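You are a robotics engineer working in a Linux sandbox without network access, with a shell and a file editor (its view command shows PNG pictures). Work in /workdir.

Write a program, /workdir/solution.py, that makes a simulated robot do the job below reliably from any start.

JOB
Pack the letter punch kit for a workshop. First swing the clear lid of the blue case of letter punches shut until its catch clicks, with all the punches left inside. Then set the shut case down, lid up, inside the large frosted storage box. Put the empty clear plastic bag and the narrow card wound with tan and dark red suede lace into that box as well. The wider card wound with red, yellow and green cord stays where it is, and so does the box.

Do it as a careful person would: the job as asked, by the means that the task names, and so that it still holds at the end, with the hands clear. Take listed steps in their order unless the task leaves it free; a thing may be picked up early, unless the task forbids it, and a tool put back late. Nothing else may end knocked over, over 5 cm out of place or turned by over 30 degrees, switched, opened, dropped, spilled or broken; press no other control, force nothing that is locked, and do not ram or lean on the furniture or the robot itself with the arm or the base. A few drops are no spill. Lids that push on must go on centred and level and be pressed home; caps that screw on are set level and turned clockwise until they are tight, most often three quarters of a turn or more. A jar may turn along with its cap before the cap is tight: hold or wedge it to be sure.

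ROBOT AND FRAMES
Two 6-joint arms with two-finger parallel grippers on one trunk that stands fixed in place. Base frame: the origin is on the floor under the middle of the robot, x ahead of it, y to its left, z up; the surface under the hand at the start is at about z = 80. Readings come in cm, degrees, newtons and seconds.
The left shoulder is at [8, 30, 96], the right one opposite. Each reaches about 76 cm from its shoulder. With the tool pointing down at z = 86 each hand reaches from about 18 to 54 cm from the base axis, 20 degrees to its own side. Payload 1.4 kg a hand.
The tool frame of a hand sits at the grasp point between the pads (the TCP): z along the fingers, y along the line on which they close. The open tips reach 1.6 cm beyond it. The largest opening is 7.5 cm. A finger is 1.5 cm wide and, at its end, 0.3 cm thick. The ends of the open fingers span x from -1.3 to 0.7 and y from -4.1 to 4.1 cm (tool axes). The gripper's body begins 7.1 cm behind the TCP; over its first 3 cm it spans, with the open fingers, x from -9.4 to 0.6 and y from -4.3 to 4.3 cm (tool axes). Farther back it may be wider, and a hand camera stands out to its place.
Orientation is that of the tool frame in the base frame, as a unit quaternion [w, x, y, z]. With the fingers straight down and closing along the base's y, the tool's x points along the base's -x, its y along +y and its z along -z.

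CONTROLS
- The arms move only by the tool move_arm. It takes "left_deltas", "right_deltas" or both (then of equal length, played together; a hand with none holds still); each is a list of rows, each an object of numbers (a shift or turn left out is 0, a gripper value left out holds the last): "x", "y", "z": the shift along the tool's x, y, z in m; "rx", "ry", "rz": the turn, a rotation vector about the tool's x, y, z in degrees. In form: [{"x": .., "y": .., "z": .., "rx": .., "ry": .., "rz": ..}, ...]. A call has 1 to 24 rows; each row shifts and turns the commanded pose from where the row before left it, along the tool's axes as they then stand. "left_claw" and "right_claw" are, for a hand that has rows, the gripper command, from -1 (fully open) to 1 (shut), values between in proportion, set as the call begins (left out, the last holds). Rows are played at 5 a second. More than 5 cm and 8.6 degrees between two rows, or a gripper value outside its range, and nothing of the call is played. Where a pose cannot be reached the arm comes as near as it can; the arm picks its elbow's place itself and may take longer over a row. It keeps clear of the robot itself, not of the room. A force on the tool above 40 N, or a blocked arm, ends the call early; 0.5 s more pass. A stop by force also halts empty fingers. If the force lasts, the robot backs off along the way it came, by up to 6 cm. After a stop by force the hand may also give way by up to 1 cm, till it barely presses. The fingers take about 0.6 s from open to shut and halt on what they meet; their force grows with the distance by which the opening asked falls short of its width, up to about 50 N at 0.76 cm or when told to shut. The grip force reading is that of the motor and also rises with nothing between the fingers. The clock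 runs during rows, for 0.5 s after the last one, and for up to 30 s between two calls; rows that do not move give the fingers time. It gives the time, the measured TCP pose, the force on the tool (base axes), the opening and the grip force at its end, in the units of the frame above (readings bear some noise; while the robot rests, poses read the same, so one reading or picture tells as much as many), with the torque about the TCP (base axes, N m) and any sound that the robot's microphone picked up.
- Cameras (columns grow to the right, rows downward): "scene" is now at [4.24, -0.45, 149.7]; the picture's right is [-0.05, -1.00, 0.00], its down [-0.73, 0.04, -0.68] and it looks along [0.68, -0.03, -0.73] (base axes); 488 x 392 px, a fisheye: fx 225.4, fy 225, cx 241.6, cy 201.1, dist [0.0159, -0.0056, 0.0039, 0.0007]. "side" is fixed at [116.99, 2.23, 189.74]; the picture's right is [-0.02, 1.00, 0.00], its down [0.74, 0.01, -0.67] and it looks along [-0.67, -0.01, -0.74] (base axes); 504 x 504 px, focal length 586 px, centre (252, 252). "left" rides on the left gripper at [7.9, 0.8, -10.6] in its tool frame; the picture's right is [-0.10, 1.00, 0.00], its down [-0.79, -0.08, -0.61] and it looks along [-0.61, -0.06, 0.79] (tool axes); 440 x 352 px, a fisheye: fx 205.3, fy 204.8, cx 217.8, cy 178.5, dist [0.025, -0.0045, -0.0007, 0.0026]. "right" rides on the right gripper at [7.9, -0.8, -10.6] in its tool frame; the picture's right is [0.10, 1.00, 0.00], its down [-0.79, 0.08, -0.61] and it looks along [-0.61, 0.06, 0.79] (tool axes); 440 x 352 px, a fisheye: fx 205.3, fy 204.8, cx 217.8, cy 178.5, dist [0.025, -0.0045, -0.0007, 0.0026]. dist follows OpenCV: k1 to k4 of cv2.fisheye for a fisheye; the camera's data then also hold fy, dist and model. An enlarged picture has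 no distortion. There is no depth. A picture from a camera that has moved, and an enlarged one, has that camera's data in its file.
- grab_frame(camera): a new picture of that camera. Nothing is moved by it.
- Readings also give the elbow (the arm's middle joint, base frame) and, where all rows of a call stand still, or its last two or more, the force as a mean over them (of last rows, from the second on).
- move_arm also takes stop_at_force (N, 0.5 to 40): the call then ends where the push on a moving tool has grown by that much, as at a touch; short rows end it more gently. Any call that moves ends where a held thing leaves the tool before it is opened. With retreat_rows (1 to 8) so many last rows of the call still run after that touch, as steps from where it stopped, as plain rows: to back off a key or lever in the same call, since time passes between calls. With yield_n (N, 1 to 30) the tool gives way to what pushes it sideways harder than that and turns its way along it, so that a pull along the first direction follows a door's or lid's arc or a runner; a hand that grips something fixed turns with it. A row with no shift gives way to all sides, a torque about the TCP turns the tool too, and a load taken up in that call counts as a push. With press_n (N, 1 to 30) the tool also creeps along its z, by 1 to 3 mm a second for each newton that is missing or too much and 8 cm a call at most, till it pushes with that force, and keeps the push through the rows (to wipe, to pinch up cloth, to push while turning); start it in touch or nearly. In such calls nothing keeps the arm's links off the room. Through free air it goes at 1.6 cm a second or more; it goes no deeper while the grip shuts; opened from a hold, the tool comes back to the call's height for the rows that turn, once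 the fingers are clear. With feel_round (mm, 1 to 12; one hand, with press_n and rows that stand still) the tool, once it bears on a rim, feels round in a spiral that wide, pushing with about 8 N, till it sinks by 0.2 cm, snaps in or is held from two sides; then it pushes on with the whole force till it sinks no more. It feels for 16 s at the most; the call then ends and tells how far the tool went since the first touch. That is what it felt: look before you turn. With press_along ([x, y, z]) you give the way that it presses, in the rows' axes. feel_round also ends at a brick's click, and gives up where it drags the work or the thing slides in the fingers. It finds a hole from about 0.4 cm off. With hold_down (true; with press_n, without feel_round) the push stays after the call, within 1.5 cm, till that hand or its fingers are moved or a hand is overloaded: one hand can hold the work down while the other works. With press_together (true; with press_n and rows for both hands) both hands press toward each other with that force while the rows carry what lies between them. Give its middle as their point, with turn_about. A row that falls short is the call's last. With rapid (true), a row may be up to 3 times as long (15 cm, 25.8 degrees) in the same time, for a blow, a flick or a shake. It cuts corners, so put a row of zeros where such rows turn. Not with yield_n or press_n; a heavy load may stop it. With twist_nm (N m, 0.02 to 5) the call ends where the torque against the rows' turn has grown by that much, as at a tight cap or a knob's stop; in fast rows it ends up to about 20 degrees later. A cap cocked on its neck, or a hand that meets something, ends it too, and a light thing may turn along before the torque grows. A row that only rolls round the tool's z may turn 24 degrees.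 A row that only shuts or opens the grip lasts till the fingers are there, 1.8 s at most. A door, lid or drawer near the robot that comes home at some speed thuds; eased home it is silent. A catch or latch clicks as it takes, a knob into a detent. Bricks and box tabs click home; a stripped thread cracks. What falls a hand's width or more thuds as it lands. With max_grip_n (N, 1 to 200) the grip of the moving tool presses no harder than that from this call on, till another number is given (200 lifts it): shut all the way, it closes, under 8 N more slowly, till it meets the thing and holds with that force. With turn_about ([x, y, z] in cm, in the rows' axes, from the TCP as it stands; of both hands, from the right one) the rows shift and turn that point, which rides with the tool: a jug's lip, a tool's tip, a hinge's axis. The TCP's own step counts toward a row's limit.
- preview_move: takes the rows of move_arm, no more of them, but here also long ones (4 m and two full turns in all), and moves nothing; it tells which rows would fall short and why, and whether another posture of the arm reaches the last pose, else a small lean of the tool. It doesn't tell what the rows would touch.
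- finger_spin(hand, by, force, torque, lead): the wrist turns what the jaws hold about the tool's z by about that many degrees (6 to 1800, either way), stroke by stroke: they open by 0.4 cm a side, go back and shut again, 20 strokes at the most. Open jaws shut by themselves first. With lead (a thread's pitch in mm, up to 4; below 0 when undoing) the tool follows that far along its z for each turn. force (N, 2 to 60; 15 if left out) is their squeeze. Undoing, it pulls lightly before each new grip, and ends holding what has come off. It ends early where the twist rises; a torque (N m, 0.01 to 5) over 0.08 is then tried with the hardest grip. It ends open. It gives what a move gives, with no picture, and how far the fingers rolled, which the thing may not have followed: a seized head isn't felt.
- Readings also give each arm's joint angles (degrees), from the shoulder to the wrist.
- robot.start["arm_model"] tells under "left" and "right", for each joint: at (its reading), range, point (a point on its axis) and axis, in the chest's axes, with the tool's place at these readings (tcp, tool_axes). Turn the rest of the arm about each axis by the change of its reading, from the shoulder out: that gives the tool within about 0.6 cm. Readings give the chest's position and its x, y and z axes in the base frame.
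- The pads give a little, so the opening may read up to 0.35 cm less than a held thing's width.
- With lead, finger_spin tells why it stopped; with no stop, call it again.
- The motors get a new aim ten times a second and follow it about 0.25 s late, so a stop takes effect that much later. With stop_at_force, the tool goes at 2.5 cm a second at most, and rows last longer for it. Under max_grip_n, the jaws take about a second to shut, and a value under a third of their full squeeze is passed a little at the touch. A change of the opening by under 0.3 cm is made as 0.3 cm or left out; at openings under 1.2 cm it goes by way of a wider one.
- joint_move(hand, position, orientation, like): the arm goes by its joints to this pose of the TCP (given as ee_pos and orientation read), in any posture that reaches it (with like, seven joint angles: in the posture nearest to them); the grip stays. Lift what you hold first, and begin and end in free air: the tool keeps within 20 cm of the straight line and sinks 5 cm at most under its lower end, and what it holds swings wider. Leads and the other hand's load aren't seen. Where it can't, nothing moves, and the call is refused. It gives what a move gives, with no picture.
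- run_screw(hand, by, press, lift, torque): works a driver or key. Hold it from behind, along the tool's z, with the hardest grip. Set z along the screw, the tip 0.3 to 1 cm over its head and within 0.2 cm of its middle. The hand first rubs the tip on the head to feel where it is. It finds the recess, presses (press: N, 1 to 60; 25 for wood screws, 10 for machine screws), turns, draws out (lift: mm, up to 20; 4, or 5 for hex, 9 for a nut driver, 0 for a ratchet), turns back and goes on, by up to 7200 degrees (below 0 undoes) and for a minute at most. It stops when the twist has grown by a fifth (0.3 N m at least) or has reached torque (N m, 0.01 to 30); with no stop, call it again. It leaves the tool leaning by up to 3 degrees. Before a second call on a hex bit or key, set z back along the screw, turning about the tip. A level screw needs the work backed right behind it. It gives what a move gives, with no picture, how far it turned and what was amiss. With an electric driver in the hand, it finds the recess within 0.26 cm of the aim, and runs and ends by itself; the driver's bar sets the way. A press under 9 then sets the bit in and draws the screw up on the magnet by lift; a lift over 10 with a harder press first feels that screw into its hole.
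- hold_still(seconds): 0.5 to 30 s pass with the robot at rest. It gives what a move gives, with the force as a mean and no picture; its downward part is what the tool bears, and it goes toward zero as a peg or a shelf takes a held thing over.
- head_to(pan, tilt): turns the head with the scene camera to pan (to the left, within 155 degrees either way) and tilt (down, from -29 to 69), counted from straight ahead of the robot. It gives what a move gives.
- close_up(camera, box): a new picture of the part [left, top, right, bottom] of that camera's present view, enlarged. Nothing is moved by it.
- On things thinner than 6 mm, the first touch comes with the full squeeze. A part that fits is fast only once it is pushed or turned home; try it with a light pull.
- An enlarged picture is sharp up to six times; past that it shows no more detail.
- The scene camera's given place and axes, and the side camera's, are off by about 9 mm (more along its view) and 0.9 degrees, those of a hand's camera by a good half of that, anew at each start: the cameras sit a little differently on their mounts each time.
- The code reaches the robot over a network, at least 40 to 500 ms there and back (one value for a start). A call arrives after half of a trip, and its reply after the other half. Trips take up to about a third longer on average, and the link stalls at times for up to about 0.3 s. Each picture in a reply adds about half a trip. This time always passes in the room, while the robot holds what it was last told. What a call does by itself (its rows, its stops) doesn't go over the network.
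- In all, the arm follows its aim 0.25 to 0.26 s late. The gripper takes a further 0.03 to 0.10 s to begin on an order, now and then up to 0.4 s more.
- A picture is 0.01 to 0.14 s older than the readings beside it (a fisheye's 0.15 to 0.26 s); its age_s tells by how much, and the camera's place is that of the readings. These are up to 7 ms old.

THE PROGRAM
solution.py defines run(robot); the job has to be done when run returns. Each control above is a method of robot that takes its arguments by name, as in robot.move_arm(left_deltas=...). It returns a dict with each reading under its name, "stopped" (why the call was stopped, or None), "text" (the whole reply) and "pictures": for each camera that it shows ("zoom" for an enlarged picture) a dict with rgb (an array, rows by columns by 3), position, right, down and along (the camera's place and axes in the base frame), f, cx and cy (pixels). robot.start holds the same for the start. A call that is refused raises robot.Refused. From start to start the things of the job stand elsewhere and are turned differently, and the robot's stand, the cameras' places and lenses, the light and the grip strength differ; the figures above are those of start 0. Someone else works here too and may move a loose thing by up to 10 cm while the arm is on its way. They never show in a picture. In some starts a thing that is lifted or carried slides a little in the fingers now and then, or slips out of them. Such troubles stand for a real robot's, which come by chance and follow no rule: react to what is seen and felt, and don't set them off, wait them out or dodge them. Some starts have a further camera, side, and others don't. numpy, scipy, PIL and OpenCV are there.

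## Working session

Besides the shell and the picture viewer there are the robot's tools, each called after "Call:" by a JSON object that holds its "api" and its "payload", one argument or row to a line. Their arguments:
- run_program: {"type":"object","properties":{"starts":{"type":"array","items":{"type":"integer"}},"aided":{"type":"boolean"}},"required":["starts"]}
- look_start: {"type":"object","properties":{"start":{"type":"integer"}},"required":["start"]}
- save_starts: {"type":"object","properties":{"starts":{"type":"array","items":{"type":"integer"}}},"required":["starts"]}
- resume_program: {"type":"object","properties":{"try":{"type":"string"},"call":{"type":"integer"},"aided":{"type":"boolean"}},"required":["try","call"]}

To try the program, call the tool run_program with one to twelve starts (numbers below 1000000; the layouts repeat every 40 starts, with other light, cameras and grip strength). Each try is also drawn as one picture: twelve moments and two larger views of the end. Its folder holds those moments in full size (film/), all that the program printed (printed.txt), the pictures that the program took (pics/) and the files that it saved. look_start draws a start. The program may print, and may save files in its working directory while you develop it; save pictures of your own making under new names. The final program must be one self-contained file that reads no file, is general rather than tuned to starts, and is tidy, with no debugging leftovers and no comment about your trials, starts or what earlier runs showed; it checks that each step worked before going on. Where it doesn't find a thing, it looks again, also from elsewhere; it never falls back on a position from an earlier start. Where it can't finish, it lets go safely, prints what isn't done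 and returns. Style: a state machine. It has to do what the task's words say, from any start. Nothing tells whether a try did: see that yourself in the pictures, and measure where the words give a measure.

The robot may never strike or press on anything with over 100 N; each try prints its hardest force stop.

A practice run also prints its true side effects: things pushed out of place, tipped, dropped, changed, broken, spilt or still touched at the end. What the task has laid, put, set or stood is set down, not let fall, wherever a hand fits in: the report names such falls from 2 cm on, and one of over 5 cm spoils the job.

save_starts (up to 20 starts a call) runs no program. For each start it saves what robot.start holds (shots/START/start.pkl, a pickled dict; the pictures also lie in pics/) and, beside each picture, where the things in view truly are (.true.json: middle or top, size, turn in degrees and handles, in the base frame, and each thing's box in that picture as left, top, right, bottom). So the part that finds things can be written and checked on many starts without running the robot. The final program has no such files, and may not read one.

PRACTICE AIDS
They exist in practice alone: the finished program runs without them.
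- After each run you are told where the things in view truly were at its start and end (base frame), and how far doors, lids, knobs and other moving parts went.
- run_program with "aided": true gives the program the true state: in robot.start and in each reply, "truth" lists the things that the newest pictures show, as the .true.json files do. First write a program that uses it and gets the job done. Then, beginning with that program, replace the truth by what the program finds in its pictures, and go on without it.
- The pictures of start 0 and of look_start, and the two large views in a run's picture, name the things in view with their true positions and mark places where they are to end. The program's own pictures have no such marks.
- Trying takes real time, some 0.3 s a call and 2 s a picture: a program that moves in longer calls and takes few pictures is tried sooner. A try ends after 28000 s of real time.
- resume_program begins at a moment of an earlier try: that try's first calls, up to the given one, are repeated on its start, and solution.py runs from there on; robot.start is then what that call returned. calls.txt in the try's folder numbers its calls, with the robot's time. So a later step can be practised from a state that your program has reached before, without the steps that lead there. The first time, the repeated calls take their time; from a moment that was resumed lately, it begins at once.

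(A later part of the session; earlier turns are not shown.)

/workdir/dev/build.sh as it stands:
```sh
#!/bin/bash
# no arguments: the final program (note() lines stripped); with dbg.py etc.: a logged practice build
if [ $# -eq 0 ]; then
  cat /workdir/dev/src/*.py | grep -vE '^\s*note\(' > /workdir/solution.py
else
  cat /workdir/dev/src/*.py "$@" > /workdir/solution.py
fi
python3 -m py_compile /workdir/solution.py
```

```bash
cd /workdir/dev; cat src/d_things.py src/e_plan.py
```

```text
# ---------------------------------------------------------------- what the things look like

WOOD = (200, 160, 105)
PALENESS = np.float32([0.2, 1.0, 0.0])  # the mix of tones in which the wood's grain cancels
X, Y = np.eye(3)[:2]

# The case: x points to its hinge, and the label on its shut lid has a white part and a dark band.
LID_TOP = 5.65
LABEL_X, LABEL_Y = (-3.26, 1.19, 3.13), (-4.45, 7.37)
LABEL_MIDDLE = np.array([0.0, np.mean(LABEL_Y), LID_TOP])
SHUT_CASE = Look((-3.0, 3.0, -7.6, 0.0, 4.6, (65, 65, 62)), (3.0, 4.4, -4.0, 7.0, LID_TOP, WOOD),
                 (*LABEL_X[:2], *LABEL_Y, LID_TOP, (240, 230, 200)), (*LABEL_X[1:], *LABEL_Y, LID_TOP, (55, 53, 48)))
OPEN_CASE = Look((-6.0, 5.0, -10.0, 10.0, 1.8, WOOD), (-4.0, 3.6, -8.4, 8.4, 1.8, (55, 58, 60)),
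                 (6.7, 8.2, -4.4, 7.3, 9.0, (240, 230, 200)))
LABEL_EDGES = np.vstack(
    [edge((x, LABEL_Y[0] + 0.4, LID_TOP), (x, LABEL_Y[1] - 0.4, LID_TOP), bright)
     for x, bright in zip(LABEL_X, (X, -X, X))]
    + [edge((LABEL_X[0] + 0.3, y, LID_TOP), (LABEL_X[1] - 0.3, y, LID_TOP), bright, 0.2)
       for y, bright in zip(LABEL_Y, (Y, -Y))])

# The narrow card: dark red, tan and black lace, then a grey tab with a pale label toward its y.
LACE_CARD = Look((-4.2, 4.2, -6.6, 6.4, 1.4, WOOD), (-2.9, 2.9, -5.3, -1.0, 1.7, (70, 66, 52)),
                 (-2.8, 2.8, -1.0, 5.0, 1.0, (80, 76, 60)), (-1.4, 1.5, 1.1, 3.5, 1.0, (170, 160, 130)),
                 (-2.9, 2.9, -4.4, -2.7, 2.1, (85, 45, 35)), (-3.0, 3.0, -2.7, -0.6, 2.1, (165, 120, 75)),
                 (-3.0, 3.0, -0.6, 0.7, 1.8, (65, 55, 42)))

# The outline of the open fingers as a hand camera sees them, in the tool frame.
FINGER_EDGES = np.vstack([part for side in (1, -1) for part in (
    edge((0.6, side * 4.13, 1.2), (0.6, side * 4.54, -1.0), side * Y, 0.2),
    edge((0.6, side * 4.54, -1.0), (0.6, side * 5.38, -3.0), side * Y, 0.2),
    edge((-1.16, side * 3.75, 0.8), (-3.07, side * 3.75, -2.0), -side * Y, 0.2),
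    edge((0.6, side * 3.8, 1.65), (0.6, side * 3.98, 1.65), UP, 0.03))])


def warmth(rgb):
    return np.log(np.maximum(2 * rgb[..., 0] - rgb[..., 2], 1) + 8)


def whiteness(rgb):
    return np.sqrt(rgb @ np.float32([0.2, 0.2, 0.6]))


def label_pose(picture, case):
    """The pose of the shut case in all six freedoms, and the share of the label's edges that is seen."""
    edges = LABEL_EDGES - [LABEL_MIDDLE, np.zeros(3), np.zeros(3)]
    pose, agreement = fit_edges(picture, case @ Pose(LABEL_MIDDLE), edges, whiteness,
                                (1.0, 0.7, 0.4, 0.2, 0.15), (1, 1, 1, 4, 4, 4))
    return agreement, pose @ Pose(-LABEL_MIDDLE)


class BoxOutline:
    """The frosted box in a picture: its rim and its bottom edge are faint pale lines with a small step across."""

    RIM = np.array([8.78, 16.5, 10.35])
    BOTTOM = np.array([8.1, 15.7, 0.15])

    def __init__(self, picture, near, width):
        self.width = width
        self.stretch = min(int(np.ceil(5 / width ** 2)), 20)
        blur = 0.25 * width * picture.focal[0] / np.linalg.norm(near - picture.camera.p)
        self.picture = replace(picture, rgb=tones(picture.rgb)).blurred(max(blur, 0.6))
        rows = []
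        for loop in (self.BOTTOM, self.RIM):
            for across, along, stretches in ((0, 1, 3), (1, 0, 2)):
                for side in (1, -1):
                    for share in np.linspace(-1, 1, stretches * self.stretch):
                        place = np.ones(3)
                        place[across], place[along] = side, share * (1 - 2 / self.BOTTOM[along])
                        rows.append((loop * place, side * np.eye(3)[across]))
        self.lines = np.array(rows).transpose(1, 0, 2)

    def scores(self, places, R):
        offsets, outward = self.lines @ R.T
        points = places[:, None] + offsets
        inner, middle, outer = (self.picture.sample(points + k * self.width * outward) for k in (-1, 0, 1))
        step, ridge = inner - outer, (inner + outer) / 2 - middle
        faint = np.exp(-(step[..., 0] / 0.4) ** 2 - (step[..., 1] / 0.25) ** 2)

        def by_stretch(evidence):
            return np.nan_to_num(np.tanh(evidence) * faint).reshape(len(places), -1, self.stretch).mean(-1)

        return (by_stretch(ridge @ PALENESS / 0.03) + 0.5 * np.abs(by_stretch(step @ PALENESS / 0.06))
                + 0.25 * np.abs(by_stretch(step[..., 0] / 0.1))).mean(-1)

    def search(self, low, high, floor, turns, spacing, count):
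        points = grid(low, high, self.width, floor)
        scores = [self.scores(points.reshape(-1, 3), R).reshape(points.shape[:2]) for R in turns]
        return [Pose(points[cell], turns[turn]) for cell, turn in peaks(scores, spacing, count)]

    def refine(self, pose, tilts):
        """The score and the pose that fits best; the distance, and the slope if tilts, are left free."""
        ray = pose.p + 3 * UP - self.picture.camera.p

        def moved(change):
            turn = np.r_[change[4:] if tilts else (0, 0), change[3]]
            return pose.moved(np.r_[change[:2], 0] + 1.5 * change[2] * ray / ray[2], 4 * turn)

        def misfit(change):
            return 0.005 * (change[2:] ** 2).sum() - self.scores(moved(change).p[None], moved(change).R)[0]

        fit = climb(misfit, 6 if tilts else 4, 0.6)
        return -float(fit.fun), moved(fit.x)


def find_bag(picture, low, high, floor, allowed=None):
    """The score and place of the patch that is paler, but not much brighter or darker, than all around it."""
    cell, reach = 0.5, 20
    points = grid(np.subtract(low[:2], reach * cell), np.add(high[:2], reach * cell), cell, floor + 1.5)
    image = top_view(picture, points)
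    core = ndimage.median_filter(np.nan_to_num(image, nan=9.0), (9, 9, 1))
    ring = [np.round(18.5 * heading(yaw)[:2]).astype(int) for yaw in range(0, 360, 15)]
    around = np.array([np.roll(image, -offset, (0, 1)) for offset in ring])
    darker, paler, _ = np.moveaxis(around - core, -1, 0)
    votes = np.nan_to_num(np.tanh(paler / 0.08) * np.exp(-(darker / 0.25) ** 2 - (paler / 0.5) ** 4))
    scores = ndimage.gaussian_filter(votes.mean(0), 1.5)
    if allowed is not None:
        scores *= allowed(points)
    (cell, _), = peaks([scores[reach:-reach, reach:-reach]], 5, 1)
    cell = tuple(np.add(cell, reach))
    contrast = np.nan_to_num(np.nanmedian(paler[(..., *cell)]))
    alike = (np.abs(image - core[cell])[..., :2] < (0.25, max(0.5 * contrast, 0.02))).all(-1)
    place = points[cell]
    for _ in range(4):
        patch = alike & (np.linalg.norm(points - place, axis=-1) < 7.5)
        place = points[patch].mean(0) if patch.any() else place
    return float(scores[cell]), Pose.flat(*place[:2], floor, 0.0)


def find_new_film(before, after, box):
    """How much paler a patch of the box's floor has become between two pictures, and its place."""
    points = box(grid(-BOX_INNER_FLOOR, BOX_INNER_FLOOR, 0.5, 2.0))
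    paler = (top_view(before, points) - top_view(after, points))[..., 1]
    scores = ndimage.median_filter(np.nan_to_num(paler - np.median(np.nan_to_num(paler))), 9)[4:-4, 4:-4]
    place = points[4:-4, 4:-4][scores >= scores.max() - 0.5 * abs(scores.max())].mean(0)
    return float(scores.max()), Pose.flat(*place[:2], TABLE_Z + BOX_FLOOR_Z, 0.0)


def bare_top(picture, things):
    """A function that tells how far points lie inside the wood of the table, bare but for the given things."""
    cell = 0.5
    points = grid(BENCH_LOW, BENCH_HIGH, cell, TABLE_Z)
    image = top_view(picture, points)
    wood = np.nanmedian(image[(np.abs(points[..., :2] - (42, 10)) < (9, 30)).all(-1)], axis=0)
    bare = (np.abs(image - wood) < (0.25, 0.11, 0.12)).all(-1)
    rays = picture.camera.p - points
    for kind, pose in things.items():
        for height in (0.0, kind.height):
            bare |= outside(pose.inverse()(points + height * rays / rays[..., 2:]), kind.half) < 1.5
    depths = cell * ndimage.distance_transform_edt(ndimage.binary_closing(bare, iterations=2))

    def room(places):
        return ndimage.map_coordinates(depths, ((places[:, :2] - BENCH_LOW) / cell).T, order=0)

    return room


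# ---------------------------------------------------------------- planning

# The box: its origin lies under its middle and y runs along its length. Half sizes are (across, along).
BOX_RIM_Z = 10.5
BOX_FLOOR_Z = 0.3
BOX_INNER_FLOOR = np.array([7.6, 15.2])
BOX_INNER_RIM = np.array([8.2, 15.9])
BOX_OUTER_RIM = np.array([8.65, 16.4])

HAND_CAMERA = np.array([8.7, 0.0, -11.8])

# The way of the shut fingertips from behind the open lid to above its front, as (x, z) in the case's frame.
LID_WAY = ((12.0, 4.6), (5.5, 8.6), (2.0, 8.6), (-1.2, 7.3))


@dataclass(frozen=True)
class Kind:
    """How a thing is handled. Its origin lies under its middle and y runs along its length."""
    name: str
    half: tuple        # half width and half length
    height: float
    grip_z: float      # height of the grasp point over its underside
    grip_y: tuple      # grasp places along its length, the best first
    rolls: tuple       # sideways leans that the grasp may have
    most_tilt: float   # forward lean beyond which the hand's camera sees it badly
    look: Look         # what a hand's camera seeks; the clear bag has no pattern
    clearances: tuple  # heights of the fingertips over its top at which the aim is corrected
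    widths: tuple      # openings that show it to be in the fingers
    force: float
    release: float     # opening that lets it go
    drop_z: float      # height of the grasp point over the support when it is let go
    carry_z: float     # height of the grasp point in transit
    sag: float         # how far its weight pulls the hand down

    def grasps(self):
        """Tool poses in the thing's frame, each with a cost."""
        return [(Pose(np.array([0.0, y, self.grip_z]), rot([0, roll, 0]) @ tool_axes(yaw, tilt)),
                 0.1 * abs(y - self.grip_y[0]) + 0.006 * abs(tilt - 15) + 0.03 * max(tilt - self.most_tilt, 0)
                 + 0.08 * abs(roll))
                for y in self.grip_y for yaw in (90, -90) for tilt in range(-5, 45, 5) for roll in self.rolls]


CASE = Kind("case", half=(3.7, 8.5), height=LID_TOP, grip_z=2.6, grip_y=(0.0, -0.8, 0.8), rolls=(0,), most_tilt=25,
            look=SHUT_CASE, clearances=(4.2, 2.7, 1.6, 0.8, 0.65, 0.5), widths=(6.6, 7.4), force=200, release=7.5,
            drop_z=2.6, carry_z=98.0, sag=2.0)
BAG = Kind("bag", half=(6.0, 6.0), height=4.0, grip_z=2.0, grip_y=(0.0,), rolls=(0, -7, 7), most_tilt=40,
           look=None, clearances=(5.0,), widths=(0.05, 1.5), force=200, release=4.0,
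           drop_z=3.6, carry_z=100.0, sag=0.0)
CARD = Kind("card", half=(3.2, 5.6), height=2.4, grip_z=1.9, grip_y=(-1.0, 0.0, -2.0), rolls=(0, -7, 7), most_tilt=25,
            look=LACE_CARD, clearances=(4.2, 1.6), widths=(5.2, 6.8), force=12, release=7.2,
            drop_z=1.9, carry_z=97.5, sag=0.0)
KINDS = (CASE, BAG, CARD)


def hand_outline(opening):
    """Points on the outside of the fingers, body and camera, in the tool frame."""
    inner = opening / 2
    one_side = polyline([(0.8, inner + 0.3, 1.6), (0.5, inner + 2.7, -5.3), (0.5, inner + 2.7, -6.4),
                         (-9.9, inner + 2.5, -6.4), (-9.9, inner + 2.5, -5.2), (-5.5, inner + 2.0, -3.8),
                         (-0.4, inner + 0.3, 1.6)], 1.6)
    one_side = np.vstack([one_side, [(-9.4, 4.3, -10.0), (0.6, 4.3, -10.0)]])
    camera = HAND_CAMERA + np.vstack([np.eye(3), -np.eye(3)]) * [1.8, 2.2, 1.8]
    return np.vstack([one_side, one_side * [1, -1, 1], camera, polyline([(-1, 0, -11.4), (7, 0, -11.2)], 2.0),
                      polyline([(-9.4, 0, -7), (-9.4, 0, -13), (-7.3, 0, -20)], 3.0)])


@dataclass
class Bench:
    """What a survey showed: the box, the pose of each kind of thing, and how much bare top there is round a point."""
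    box: Pose = None
    things: dict = field(default_factory=dict)
    lid_down: bool = False
    room: object = None
    faint_bag: tuple = (0.55, None)  # score and pose of the best patch that is too faint to be trusted at once

    def in_box(self, pose):
        return outside(self.box.inverse()(pose.p), BOX_INNER_FLOOR) < 0

    def clearance(self, points, inside, without):
        """Least distance of each set of points from the box and from the case."""
        local = self.box.inverse()(points)
        if inside:
            share = np.clip(local[..., 2:] / BOX_RIM_Z, 0, 1)
            wall = -outside(local, BOX_INNER_FLOOR + share * (BOX_INNER_RIM - BOX_INNER_FLOOR))
        else:
            wall = outside(local, BOX_OUTER_RIM)
        gap = np.maximum(wall, local[..., 2] - BOX_RIM_Z)
        if without is not CASE:
            local = self.things[CASE].inverse()(points)
            gap = np.minimum(gap, np.maximum(outside(local, CASE.half), local[..., 2] - CASE.height))
        return gap.min(-1)


@dataclass
class Transfer:
    """One pick and place. Source and target are in the survey's terms, the rest in those of the arm's readings."""
    kind: Kind
    hand: Hand
    grasp: Pose         # the tool's pose in the thing's frame
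    source: Pose
    target: Pose
    into_box: bool
    seen: Pose = None   # the thing as the hand's camera shows it
    shift: Pose = None  # from the survey's terms to the arm's, near the target
    attempts: int = 0
    putting_back: bool = False

    def turn_back(self):
        self.target, self.shift, self.into_box, self.putting_back = self.seen, None, False, True

    def release_pose(self):
        """Where the tool is when it lets go."""
        target = self.target if self.shift is None else self.shift @ self.target
        return (target @ self.grasp).moved((self.kind.drop_z - self.kind.grip_z) * UP)


class Planner:
    """Chooses hand, grasp and place. A score is about the least clearance in cm; reach counts alike."""

    BEST = 2.0
    GOOD = 0.6
    FAIR = 0.2
    USABLE = -0.2

    def __init__(self, hands, offsets):
        self.hands, self.offsets = hands, offsets
        self.failed = []      # transfers whose way of grasping did not work
        self.relayed = set()  # things that have been moved to a better place on the table

    def strokes(self, tips):
        """Ways to lead the fingertips through points and press at the last: each a score, a cost, a hand and poses."""
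        for hand in self.hands:
            bearing = azimuth(tips[0] - hand.arm.base)
            for roll, lean in product((0, -45, 45, -90, 90), range(15, 60, 5)):
                R = hand.arm.leaned(Pose(tips[0], tool_axes(bearing + roll)), lean).R
                way = [Pose(tip - R @ FINGERTIP, R) for tip in tips]
                places = np.array([pose.p for pose in way] + [way[-1].p - 4 * UP])
                room = hand.arm.margin(places, np.array([R] * len(places))).min()
                camera = (R @ HAND_CAMERA)[2] - 6.0
                yield min(room / 6, camera, 1.5), 0.02 * lean + 0.004 * (abs(roll) + abs(bearing)), hand, way

    def lid_sweep(self, case, lid_down):
        """The hand and the poses that swing the lid down (or only lead to pressing it, if it is down)."""
        tips = case([(x, 3.0, z) for x, z in LID_WAY[-1 if lid_down else 0:]])
        return max(self.strokes(tips), key=lambda stroke: stroke[0] - stroke[1])[2:]

    def drag(self, bench, kind):
        """The hand and the two poses that draw a thing by its top to where it can be gripped, or None."""
        source, options = bench.things[kind], []
        nearby = [source.moved(length * heading(yaw)) for length in (5, 8) for yaw in range(0, 360, 30)]
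        for place, cramped in zip(*self.free_places(bench, kind, nearby)):
            pick = max(self.scores(bench, kind, hand, [place], True, False).max() for hand in self.hands)
            for score, cost, hand, way in self.strokes(np.array([source.p, place.p]) + kind.height * UP):
                gap = bench.clearance(np.array([pose(hand_outline(0.0)) for pose in way]), False, kind).min()
                if min(score, gap, pick) > self.USABLE:
                    options.append((min(score, gap, pick) - cost - cramped, hand, way))
        return max(options, key=lambda option: option[0])[1:] if options else None

    @staticmethod
    def box_view(hand, box, release):
        """A pose turned like the one in which the hand lets go, from which its camera sees the box from end to end."""
        forward = box.R[:, 1] * np.sign(box.R[:, 1] @ np.cross(release.R[:, 1], UP))
        across = np.cross(forward, UP)
        shifts = grid((0, -9), (18, 9), 3.0, 0.0).reshape(-1, 3)[:, :2]
        options = []
        for tilt in range(0, 45, 5):
            R = tool_axes(azimuth(forward), tilt)
            for z in (TRAVEL_Z + 1, TRAVEL_Z + 4, TRAVEL_Z + 7):
                camera = R @ HAND_CAMERA + (z - TABLE_Z) * UP
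                behind = BOX_INNER_FLOOR[1] + camera[2] * np.tan(np.radians(tilt - 3)) + camera @ forward
                places = box.p - behind * forward + (z - TABLE_Z) * UP + shifts @ [forward, across]
                scores = (np.minimum(hand.arm.margin(places, np.array([R] * len(places))), 5.0)
                          - np.abs(shifts) @ [0.1, 0.04] - 0.02 * abs(tilt - 12) - 0.02 * z)
                options.append((scores.max(), Pose(places[scores.argmax()], R)))
        return max(options, key=lambda option: option[0])[1]

    @staticmethod
    def reach(hand, kind, p, R, straight):
        arm = hand.arm
        low = np.minimum(arm.margin(p, R), arm.margin(p + straight * UP, R))
        top = p * [1, 1, 0] + (kind.carry_z + kind.sag) * UP
        out = (p - arm.base) * [1, 1, 0]
        axis = np.cross(out / np.linalg.norm(out, axis=-1, keepdims=True), UP)
        high = np.max([arm.margin(top, rot(lean * axis) @ R) for lean in (0, 12, 24)], axis=0)
        return np.minimum(low, high + 3) / 6

    def scores(self, bench, kind, hand, places, picking, inside, grasps=None):
        """Score of each grasp (columns) with the thing at each of the places (rows)."""
        grasps, costs = zip(*(grasps or kind.grasps()))
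        lift = 0.0 if picking else kind.drop_z - kind.grip_z
        p = np.vstack([place([grasp.p for grasp in grasps]) for place in places]) + lift * UP
        R = np.vstack([place.R @ np.array([grasp.R for grasp in grasps]) for place in places])
        straight = kind.height - kind.grip_z + 3.0 if picking else 3.0 + kind.sag
        shifts = np.repeat([self.offsets.at(place) * [1, 1, 0] for place in places], len(grasps), axis=0)
        score = np.minimum(self.reach(hand, kind, p + shifts, R, straight), self.BEST)
        some = score > -0.25
        points = hand_outline(7.5 if picking else kind.release) @ R[some].transpose(0, 2, 1) + p[some, None]
        score[some] = np.minimum(score[some], bench.clearance(points, inside, kind))
        return score.reshape(len(places), -1) - costs

    def box_places(self, bench, kind):
        """Places in the box, each with the highest score it may get.

        The case goes to one end; the rest goes beside it or, as a last resort, on its lid.
        """
        box = bench.box
        if kind is CASE:
            along = BOX_INNER_FLOOR[1] - CASE.half[1] - 0.2
            return [(box @ Pose.flat(0, end * along, BOX_FLOOR_Z, yaw + skew), 0.8 if skew else self.BEST)
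                    for end in (1, -1) for yaw in (0, 180) for skew in (0, -6, 6)]
        case = bench.things[CASE]
        middle = box.inverse()(case.p)[1]
        end = -np.sign(middle) or 1.0
        near, far = end * middle + CASE.half[1], BOX_INNER_FLOOR[1] + 0.2
        places = [(case @ Pose.flat(0, 0, CASE.height, yaw), 0.25) for yaw in (0, 180)]
        if far - near > (8.0 if kind is BAG else 2 * CARD.half[1]):
            shifts, skew = ((0.0, -1.0), 15) if kind is BAG else ((0.0,), 5)
            places += [(box @ Pose.flat(0, end * ((near + far) / 2 + shift), BOX_FLOOR_Z, yaw + turn),
                        1.0 if shift or turn else self.BEST)
                       for shift in shifts for yaw in (0, 180) for turn in (0, -skew, skew)]
        return places

    def box_scores(self, bench, kind, hand):
        places, ceilings = zip(*self.box_places(bench, kind))
        return places, np.minimum(self.scores(bench, kind, hand, places, False, True), np.array(ceilings)[:, None])

    def room_left(self, bench, case_place):
        """How well the card could be put in after the case has gone to this place."""
        later = Bench(bench.box, {CASE: case_place})
        return max(self.box_scores(later, CARD, hand)[1].max() for hand in self.hands)

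    @staticmethod
    def free_places(bench, kind, candidates):
        """Those of the places on the table where there is room for the thing, and a cost for cramped ones."""
        outline = polyline(np.array([(1, 1), (1, -1), (-1, -1), (-1, 1), (1, 1), (-1, -1)]) * kind.half, 2.0)
        outline = np.c_[outline, np.zeros(len(outline))]
        obstacles = [(bench.box.inverse(), BOX_OUTER_RIM + 2.5)] + [
            (pose.inverse(), np.add(other.half, 1.5)) for other, pose in bench.things.items() if other is not kind]
        places, costs = [], []
        for place in candidates:
            points = place(outline)
            room = bench.room(points).min()
            if room > 2.0 and all(outside(frame(points), half).min() > 0 for frame, half in obstacles):
                places.append(place)
                costs.append(0.2 * max(5.0 - room, 0.0))
        return places, np.array(costs)

    def table_places(self, bench, kind):
        """Free places in front of the robot, where a thing may be passed on or gripped anew."""
        spots = grid((28, -21), (52, 21), 3.0, TABLE_Z).reshape(-1, 3)
        yaws = range(0, 360 if kind is CARD else 180, 15)
        return self.free_places(bench, kind, [Pose.flat(*spot, yaw) for spot, yaw in product(spots, yaws)])

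    def distrust(self, kind, hand):
        """A cost for each grasp, which grows once grasps like it have failed twice."""
        failed = [transfer.grasp.R for transfer in self.failed if transfer.kind is kind and transfer.hand is hand]
        return np.array([0.4 * max(sum(np.linalg.norm(rotvec(grasp.R @ R.T)) < 12 for R in failed) - 1, 0)
                         for grasp, _ in kind.grasps()])

    def plan(self, bench, kind):
        """The next transfer of the thing: into the box if one hand can do that well, else to a better place."""
        source = bench.things[kind]
        sources = [source.moved(0, yaw * UP) for yaw in (range(0, 180, 15) if kind is BAG else (0,))]
        picks, puts, options = {}, {}, []
        for hand in self.hands:
            picks[hand] = self.scores(bench, kind, hand, sources, True, bench.in_box(source))
            picks[hand] -= self.distrust(kind, hand)
            places, put = self.box_scores(bench, kind, hand)
            if kind is CASE:
                put = np.minimum(put, [[self.room_left(bench, place) + 0.3] for place in places])
            puts[hand] = put.max(0)
            options.append(self.best(kind, hand, sources, picks[hand], places, put, True))
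        direct = max(score for score, _ in options)
        enough = self.FAIR if kind in self.relayed else self.GOOD
        places, cramped = self.table_places(bench, kind) if direct < enough and not bench.in_box(source) else ([], 0)
        if places:
            onward = np.max([np.minimum(self.scores(bench, kind, hand, places, True, False) - 0.6, puts[hand]).max(1)
                             for hand in self.hands], axis=0)
            remote = 0.02 * np.array([max(np.linalg.norm((place.p - hand.arm.base)[:2]) for hand in self.hands) - 40
                                      for place in places]).clip(0)
            for hand in self.hands:
                put = np.minimum(self.scores(bench, kind, hand, places, False, False), onward[:, None] - 0.15)
                put -= (remote + cramped)[:, None]
                options.append(self.best(kind, hand, sources, picks[hand], places, put, False))
            options = options[:2] + [option for option in options[2:] if option[0] > direct + 0.15]
        score, transfer = max(options, key=lambda option: option[0])
        note("plan", kind.name, direct, score)
        return transfer if score > self.USABLE else None

    @staticmethod
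    def best(kind, hand, sources, pick, places, put, into_box):
        first, second = pick.max(0), put.max(0)
        both = np.minimum(first, second)
        choice = np.argmax(both + 0.1 * (first + second))
        return both[choice], Transfer(kind, hand, kind.grasps()[choice][0], sources[pick[:, choice].argmax()],
                                      places[put[:, choice].argmax()], into_box)

    def regripped(self, bench, transfer, grasp):
        """The grasp to go by, given the one that is seen: as much of its turn as the hand can follow."""
        options = [(Pose(grasp.p, transfer.grasp.toward(grasp, share).R), 0.0) for share in (1.0, 0.7, 0.4, 0.0)]
        scores, = self.scores(bench, transfer.kind, transfer.hand, [transfer.target], False, transfer.into_box,
                              options)
        return options[np.minimum(scores, 0.5).argmax()][0]
```

```bash
cd /workdir/dev; cat src/f_eyes.py; ./build.sh dbg.py injC.py; echo built
```

```text
# ---------------------------------------------------------------- looking

class Camera:
    def __init__(self, link, name):
        self.link, self.name = link, name
        self.lens = None

    def placed(self, picture):
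        return picture

    def take(self, box=None):
        return self.link.picture(self.name, box)

    def whole(self):
        self.lens = self.take()
        return self.placed(self.lens)

    def zoom(self, pose, half, height):
        """An enlarged picture of a block that stands at pose."""
        block = [(x, y, z) for x in (-half[0], half[0]) for y in (-half[1], half[1]) for z in (0, height)]
        pixels = self.placed(self.lens).project(pose(block))
        size = np.array(self.lens.rgb.shape[1::-1])
        low = np.clip(pixels.min(0), 0, size - 24)
        high = np.clip(pixels.max(0), low + 24, size)
        return self.placed(self.take([int(value) for value in (*low, *high)]))

    def label(self, case, slides=()):
        """The share of the label's edges that a close look shows, and the pose of the case by them.

        The case may be nearer or farther than it is thought to be, or lower by one of the slides.
        """
        picture = self.zoom(case @ Pose(LABEL_MIDDLE), (4.4, 7.2), -max(slides, default=0.0))
        ray = case(LABEL_MIDDLE) - picture.camera.p
        shifts = [farther * ray / np.linalg.norm(ray) for farther in (0.0, -1.8, 1.8)]
        shifts += [-slide * case.R[:, 2] for slide in slides]
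        fits = [label_pose(picture, case.moved(shift)) for shift in shifts]
        return max(fits, key=lambda fit: fit[0] + 0.05 * (fit is fits[0]))


class HandCamera(Camera):
    def __init__(self, hand):
        super().__init__(hand.link, hand.side)
        self.hand = hand
        self.mount = None

    def placed(self, picture):
        return picture if self.mount is None else replace(picture, camera=self.hand.pose @ self.mount)

    def take(self, box=None):
        self.hand.settle()
        return super().take(box)

    def calibrate(self):
        """Find how the camera truly sits on the hand, from the outline of the open fingers."""
        nominal = self.whole().camera
        self.mount = self.hand.pose.inverse() @ nominal
        picture = self.zoom(self.hand.pose @ Pose(np.array([-1.0, 0.0, -2.0])), (1.5, 5.6), 4.5)
        fits = [fit_edges(replace(picture, camera=self.mount), Pose(np.array(start)), FINGER_EDGES, warmth,
                          (0.9, 0.5, 0.25, 0.15), (0.4, 0.4, 0.4, 0.6, 0.6, 0.6))
                for start in [(0.0, 0.0, 0.0), *product((-0.6, 0.6), repeat=3)]]
        fingers, _ = max(fits, key=lambda fit: fit[1])
        note("calibrated", _, fingers)
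        self.mount = fingers.inverse() @ self.mount


def levelled(pose, pivot):
    """A pose seen from a hand, turned about the grasp point so that the hand's own lean drops out."""
    axis = np.cross(pose.R[:, 2], UP)
    turn = rot(pose.slope * axis / max(np.linalg.norm(axis), 1e-9))
    return Pose(pivot + turn @ (pose.p - pivot), turn @ pose.R)


def seated(pose, picture, floor):
    """A pose slid along the line of sight till it stands on the floor."""
    ray = pose.p + 4 * UP - picture.camera.p
    return pose.moved(ray * (floor - pose.p[2]) / ray[2])


def match(look, picture, guess, reach, turn=180, close=False):
    """The score and pose of the best likeness within reach of a guess, and turned from it by no more than turn."""
    yaws = guess.yaw + np.arange(-turn, turn + 1, 8)
    return look.refine(picture, look.search(picture, guess.p - reach, guess.p + reach, guess.p[2], yaws)[0], close)


def match_shut_case(picture, guess):
    """The score, the share of its label's edges and the pose; the guess may be the wrong way round."""
    fits = []
    for turn, bonus in ((0, 0.1), (180, 0.0)):
        score, pose = match(SHUT_CASE, picture, guess.moved(0.0, turn * UP), 4, 88)
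        agreement, _ = label_pose(picture, pose)
        fits.append((score + 0.5 * agreement + bonus, (score, agreement, pose)))
    return max(fits, key=lambda fit: fit[0])[1]


def match_box(picture, guess, reach, turn, tilts=False):
    """The score and pose of the box near a guess. A hand's camera errs most in slope, the head's in distance."""
    leans, heights, count = ((-4, 0, 4), (0.0,), 12) if tilts else ((0,), (-1.5, 1.0, 3.5), 5)
    turns = [rot([x, y, z]) @ guess.R for x in leans for y in leans for z in np.arange(-turn, turn + 1, 2.5)]
    coarse, rough, fine = (BoxOutline(picture, guess.p, width) for width in (0.8, 0.7, 0.45))
    middles = [seated(guess, picture, TABLE_Z + height).p for height in heights]
    starts = [start for p in middles for start in coarse.search(p - reach, p + reach, p[2], turns, 1, count)]
    return max((fine.refine(rough.refine(start, tilts)[1], tilts) for start in starts), key=lambda fit: fit[0])


class Offsets:
    """How far the hands see things from where the head sees them; that changes smoothly over the bench."""

    def __init__(self):
        self.places, self.offsets = [], []

    def add(self, surveyed, seen):
        self.places.append(surveyed.p)
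        self.offsets.append(seen.p - surveyed.p)

    def at(self, pose):
        weights = np.array([1 / (np.sum((place - pose.p) ** 2) + 100) ** 2 for place in self.places])
        return weights @ self.offsets / weights.sum() if self.places else np.zeros(3)

    def expected(self, surveyed):
        return surveyed.moved(self.at(surveyed) * [1, 1, 0])


class Eyes:
    def __init__(self, link, hands):
        self.scene = Camera(link, "scene")
        self.on = {hand: HandCamera(hand) for hand in hands}
        self.offsets = Offsets()
        self.doubted = []        # surveyed places at which a hand did not see the thing
        self.without_bag = None  # a picture of the box before the bag went in
        self.bag_was_near = []   # places on the table where the bag has been seen or put

    def survey(self, camera, bench, last_box, expected):
        """Add to the bench what it lacks and the camera shows; expected holds places in the box to look at first."""
        view = camera.whole()
        if bench.box is None and camera is self.scene:
            bench.box = self.box(view, last_box)
        if bench.box is None:
            return
        for kind, find in ((CASE, self.case), (CARD, self.card), (BAG, self.bag)):
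            if kind not in bench.things:
                pose = find(camera, view, bench, [bench.box @ expected[kind]] if kind in expected else [])
                if pose is not None:
                    bench.things[kind] = pose if camera is self.scene else pose.moved(-self.offsets.at(pose) * (X + Y))
        bench.room = bench.room or bare_top(view, bench.things)

    def box(self, view, last):
        def guesses():
            if last is not None:
                yield last
            outline = BoxOutline(view, np.array([42.0, 0.0, 85.0]), 1.2)
            turns = [rot(yaw * UP) for yaw in range(-90, 90, 5)]
            yield from outline.search(BENCH_LOW, BENCH_HIGH, TABLE_Z, turns, 5, 3)

        fits = []
        for guess in guesses():
            picture = self.scene.zoom(guess, BOX_OUTER_RIM + 3, BOX_RIM_Z)
            score, pose = match_box(picture, guess, 4.5, 7.5)
            note("box", score, pose)
            pose = Pose.flat(*seated(pose, picture, TABLE_Z).p, pose.yaw)
            unmoved = last is not None and np.linalg.norm(pose.p - last.p) < 1.5
            fits.append((score + 0.15 * unmoved, pose))
            if fits[-1][0] > 0.72:
                break
        score, pose = max(fits, key=lambda fit: fit[0])
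        return pose if score > 0.58 else None

    @staticmethod
    def case(camera, view, bench, guesses):
        """The pose of the case; the bench is told whether its lid is down."""
        rough = [look.refine(view, look.search(view, BENCH_LOW, BENCH_HIGH, TABLE_Z)[0])
                 for look in (OPEN_CASE, SHUT_CASE)]
        for guess in guesses + [pose for _, pose in sorted(rough, key=lambda fit: -fit[0])]:
            picture = camera.zoom(guess, (11, 11), 9)
            open_score, open_pose = match(OPEN_CASE, picture, guess, 4)
            shut_score, agreement, shut_pose = match_shut_case(picture, guess)
            note("case", open_score, open_pose, shut_score, shut_pose, agreement)
            sure = shut_score + 0.5 * agreement > (0.8 if bench.in_box(shut_pose) else 1.02)
            bench.lid_down = sure and shut_score > open_score
            if bench.lid_down or (open_score > 0.6 and not bench.in_box(open_pose)):
                return shut_pose if bench.lid_down else open_pose
        return None

    @staticmethod
    def card(camera, view, bench, guesses):
        for guess in guesses + LACE_CARD.search(view, BENCH_LOW, BENCH_HIGH, TABLE_Z, count=3):
            score, pose = match(LACE_CARD, camera.zoom(guess, (9, 9), 2), guess, 3)
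            note("card", score, pose)
            if score > (0.45 if bench.in_box(pose) and any(guess is place for place in guesses) else 0.57):
                return pose
        return None

    def bag(self, _camera, view, bench, guesses):
        """On the table the bag is a pale patch. In the box it only shows as a change between two pictures."""
        def free(points):
            clear = np.any([np.linalg.norm((points - hand.arm.base)[..., :2], axis=-1) < REACH for hand in self.on], 0)
            rays = view.camera.p - points
            for height in (0.0, BOX_RIM_Z / 2, BOX_RIM_Z):
                clear &= outside(bench.box.inverse()(points + height * rays / rays[..., 2:]), BOX_OUTER_RIM) > 0
            for kind, pose in bench.things.items():
                clear &= outside(pose.inverse()(points), kind.half) > 0
            return clear

        score, pose = find_bag(view, BENCH_LOW, BENCH_HIGH, TABLE_Z, free)
        note("bag", score, pose)
        if self.without_bag is not None and np.allclose(view.camera.R, self.without_bag.camera.R, atol=0.02):
            change, place = find_new_film(self.without_bag, view, bench.box)
            note("film", change, place)
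            if change > (0.03 if guesses else 0.06) and score < 0.72:
                return place
        if score > 0.68 or guesses:
            return pose if score > 0.68 else None
        if score > bench.faint_bag[0]:
            bench.faint_bag = score, pose
        score, pose = max((find_bag(view, point - 8, point + 8, TABLE_Z, free) for point in self.bag_was_near),
                          key=lambda fit: fit[0], default=(0.0, None))
        note("bag near", score, pose)
        return pose if score > 0.45 else None

    def doubts(self, surveyed):
        return sum(np.linalg.norm(surveyed.p - place) < 1.5 for place in self.doubted)

    def sidestep(self, surveyed):
        """A shift of the viewpoint that is new after each look at this place that has failed."""
        doubts = self.doubts(surveyed)
        return 2.5 * heading(100.0 * doubts) * (doubts > 0)

    def first_look(self, hand, look, surveyed, guess):
        """Where the hand's camera shows a surveyed thing (the bag, if look is None), or None if it is not there.

        Once a second survey has confirmed the place, the thing has not been moved and the hand's view is trusted.
        """
        view = self.on[hand].whole()
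        if look is None:
            score, seen = find_bag(view, guess.p - 7, guess.p + 7, guess.p[2])
            note("hand bag", score, seen)
            seen = Pose(seen.p, guess.R) if score > 0.42 else None
        else:
            near, wide = (match(look, view, guess, reach, 24) for reach in (4, 11))
            note("hand wide", *near, *wide)
            rough = [near, wide] if wide[0] > near[0] + 0.08 else [near]
            _, seen = max((self.closer_look(hand, look, pose, False) for _, pose in rough), key=lambda fit: fit[0])
        if seen is None or (np.linalg.norm(seen.p - guess.p) > 5 and not self.doubts(surveyed)):
            self.doubted.append(surveyed.p)
            return None
        self.offsets.add(surveyed, levelled(seen, hand.pose.p))
        return seen

    def closer_look(self, hand, look, guess, close):
        """The score and pose of the case or the card in an enlarged picture; no pose if it is not at the guess."""
        camera, kind = self.on[hand], CARD if look is LACE_CARD else CASE
        if not (close and look is SHUT_CASE):
            picture = camera.zoom(guess, np.add(kind.half, 2.5), kind.height)
            score, guess = match(look, picture, guess, 3, 16, close)
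            note("hand " + kind.name, score, guess)
            if score < (0.4 if close else 0.5):
                return score, None
            if look is not SHUT_CASE:
                return score, guess
        agreement, pose = camera.label(guess)
        note("hand label", agreement, pose)
        return agreement, pose if agreement > (0.45 if close else 0.6) else None

    def box_from_hand(self, hand, surveyed):
        guess = self.offsets.expected(surveyed)
        score, pose = match_box(self.on[hand].whole(), guess, 4.5, 7.5, True)
        pose = levelled(pose, hand.pose.p)
        note("hand box", score, pose)
        if score < 0.5 or np.linalg.norm(pose.p - guess.p) > 5.5:
            return None
        self.offsets.add(surveyed, pose)
        return pose

    def box_moved(self, box):
        """Whether the scene camera shows the box clearly better somewhere else than where it stood."""
        picture = self.scene.zoom(box, BOX_OUTER_RIM + 10, BOX_RIM_Z)
        here, _ = match_box(picture, box, 0.8, 2.5)
        there, pose = match_box(picture, box, 11.0, 15)
        note("box moved", here, there, pose)
        return there > max(here + 0.2, 0.55) and np.linalg.norm(seated(pose, picture, TABLE_Z).p - box.p) > 3.0

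    def case_in_hand(self, hand, grasp):
        """The tool's pose in the frame of the case that it holds, unless the camera sees the label edge on."""
        hand.settle()
        agreement, case = self.on[hand].label(hand.pose @ grasp.inverse(), slides=(1.5, 3.0))
        seen = case.inverse() @ hand.pose
        edge_on = seen(self.on[hand].mount.p)[2] < LID_TOP + 3.0
        note("held", agreement, grasp @ seen.inverse(), "edge" if edge_on else "")
        return grasp if edge_on or agreement < 0.58 + 0.03 * abs(seen.p[2] - grasp.p[2]) else seen
built
```

Call:
{"api": "resume_program", "payload": {
  "try": "036_start238",
  "call": 88,
  "aided": true
}}

```text
start 238: the program ran to its end; ended at 790 s after 273 calls; force stops 0; side effects: none; picture: runs/037_start238/film.png
truly, at the start (base frame, cm): punch case lid middle [54.1, 0.0, 85.7], turned to 105.0 degrees (shut 0.0, open 105.0); letter punch case middle [47.3, 0.0, 81.4], turned -90.0 degrees; frosted storage box top [48.7, -32.0, 80.3], turned -97.0 degrees; clear cord bag middle [47.5, 19.0, 81.2]; frosted storage box middle [48.7, -32.0, 85.2], turned -97.0 degrees; suede lace card middle [43.7, 38.8, 81.2], turned -39.0 degrees; letter punch middle [45.5, 7.5, 82.6], turned -90.0 degrees; letter punch middle [47.5, 7.5, 82.6], turned -90.0 degrees; letter punch middle [49.5, 7.5, 82.6], turned -90.0 degrees; letter punch middle [45.5, 6.0, 82.6], turned -90.0 degrees; letter punch middle [47.5, 6.0, 82.6], turned -90.0 degrees; letter punch middle [49.5, 6.0, 82.6], turned -90.0 degrees; letter punch middle [45.5, 4.5, 82.6], turned -90.0 degrees; letter punch middle [47.5, 4.5, 82.6], turned -90.0 degrees; letter punch middle [45.5, -7.5, 82.6], turned -90.0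 degrees; letter punch middle [49.5, 4.5, 82.6], turned -90.0 degrees
truly, at the end (base frame, cm): punch case lid middle [49.2, -27.9, 85.1], turned to -0.0 degrees (shut 0.0, open 105.0); letter punch case middle [49.1, -27.9, 81.8], turned -97.0 degrees; frosted storage box top [48.4, -33.9, 80.3], turned -96.0 degrees; clear cord bag middle [50.1, -42.9, 81.0]; frosted storage box middle [48.4, -33.9, 85.2], turned -96.0 degrees; suede lace card middle [46.3, -43.4, 81.7], turned -10.0 degrees
truly, parts that move: punch case lid turns from 0 (shut) to 105 (open) degrees: 105 at the start, -0 to 105 on the way, -0 at the end; coil winder crank turns from 0 (shut) to 360 (open) degrees: 0 at the start, 0 to 0 on the way, 0 at the end; copper wire reel turns from 0 (shut) to 360 (open) degrees: 0 at the start, 0 to 0 on the way, 0 at the end; spray bottle trigger turns from 0 (shut) to 20 (open) degrees: -0 at the start, -0 to -0 on the way, -0 at the end; punch guide turns from 0 (shut) to 100 (open) degrees: -0 at the start, -0 to -0 on the way, -0 at the end
The kit is packed.
```

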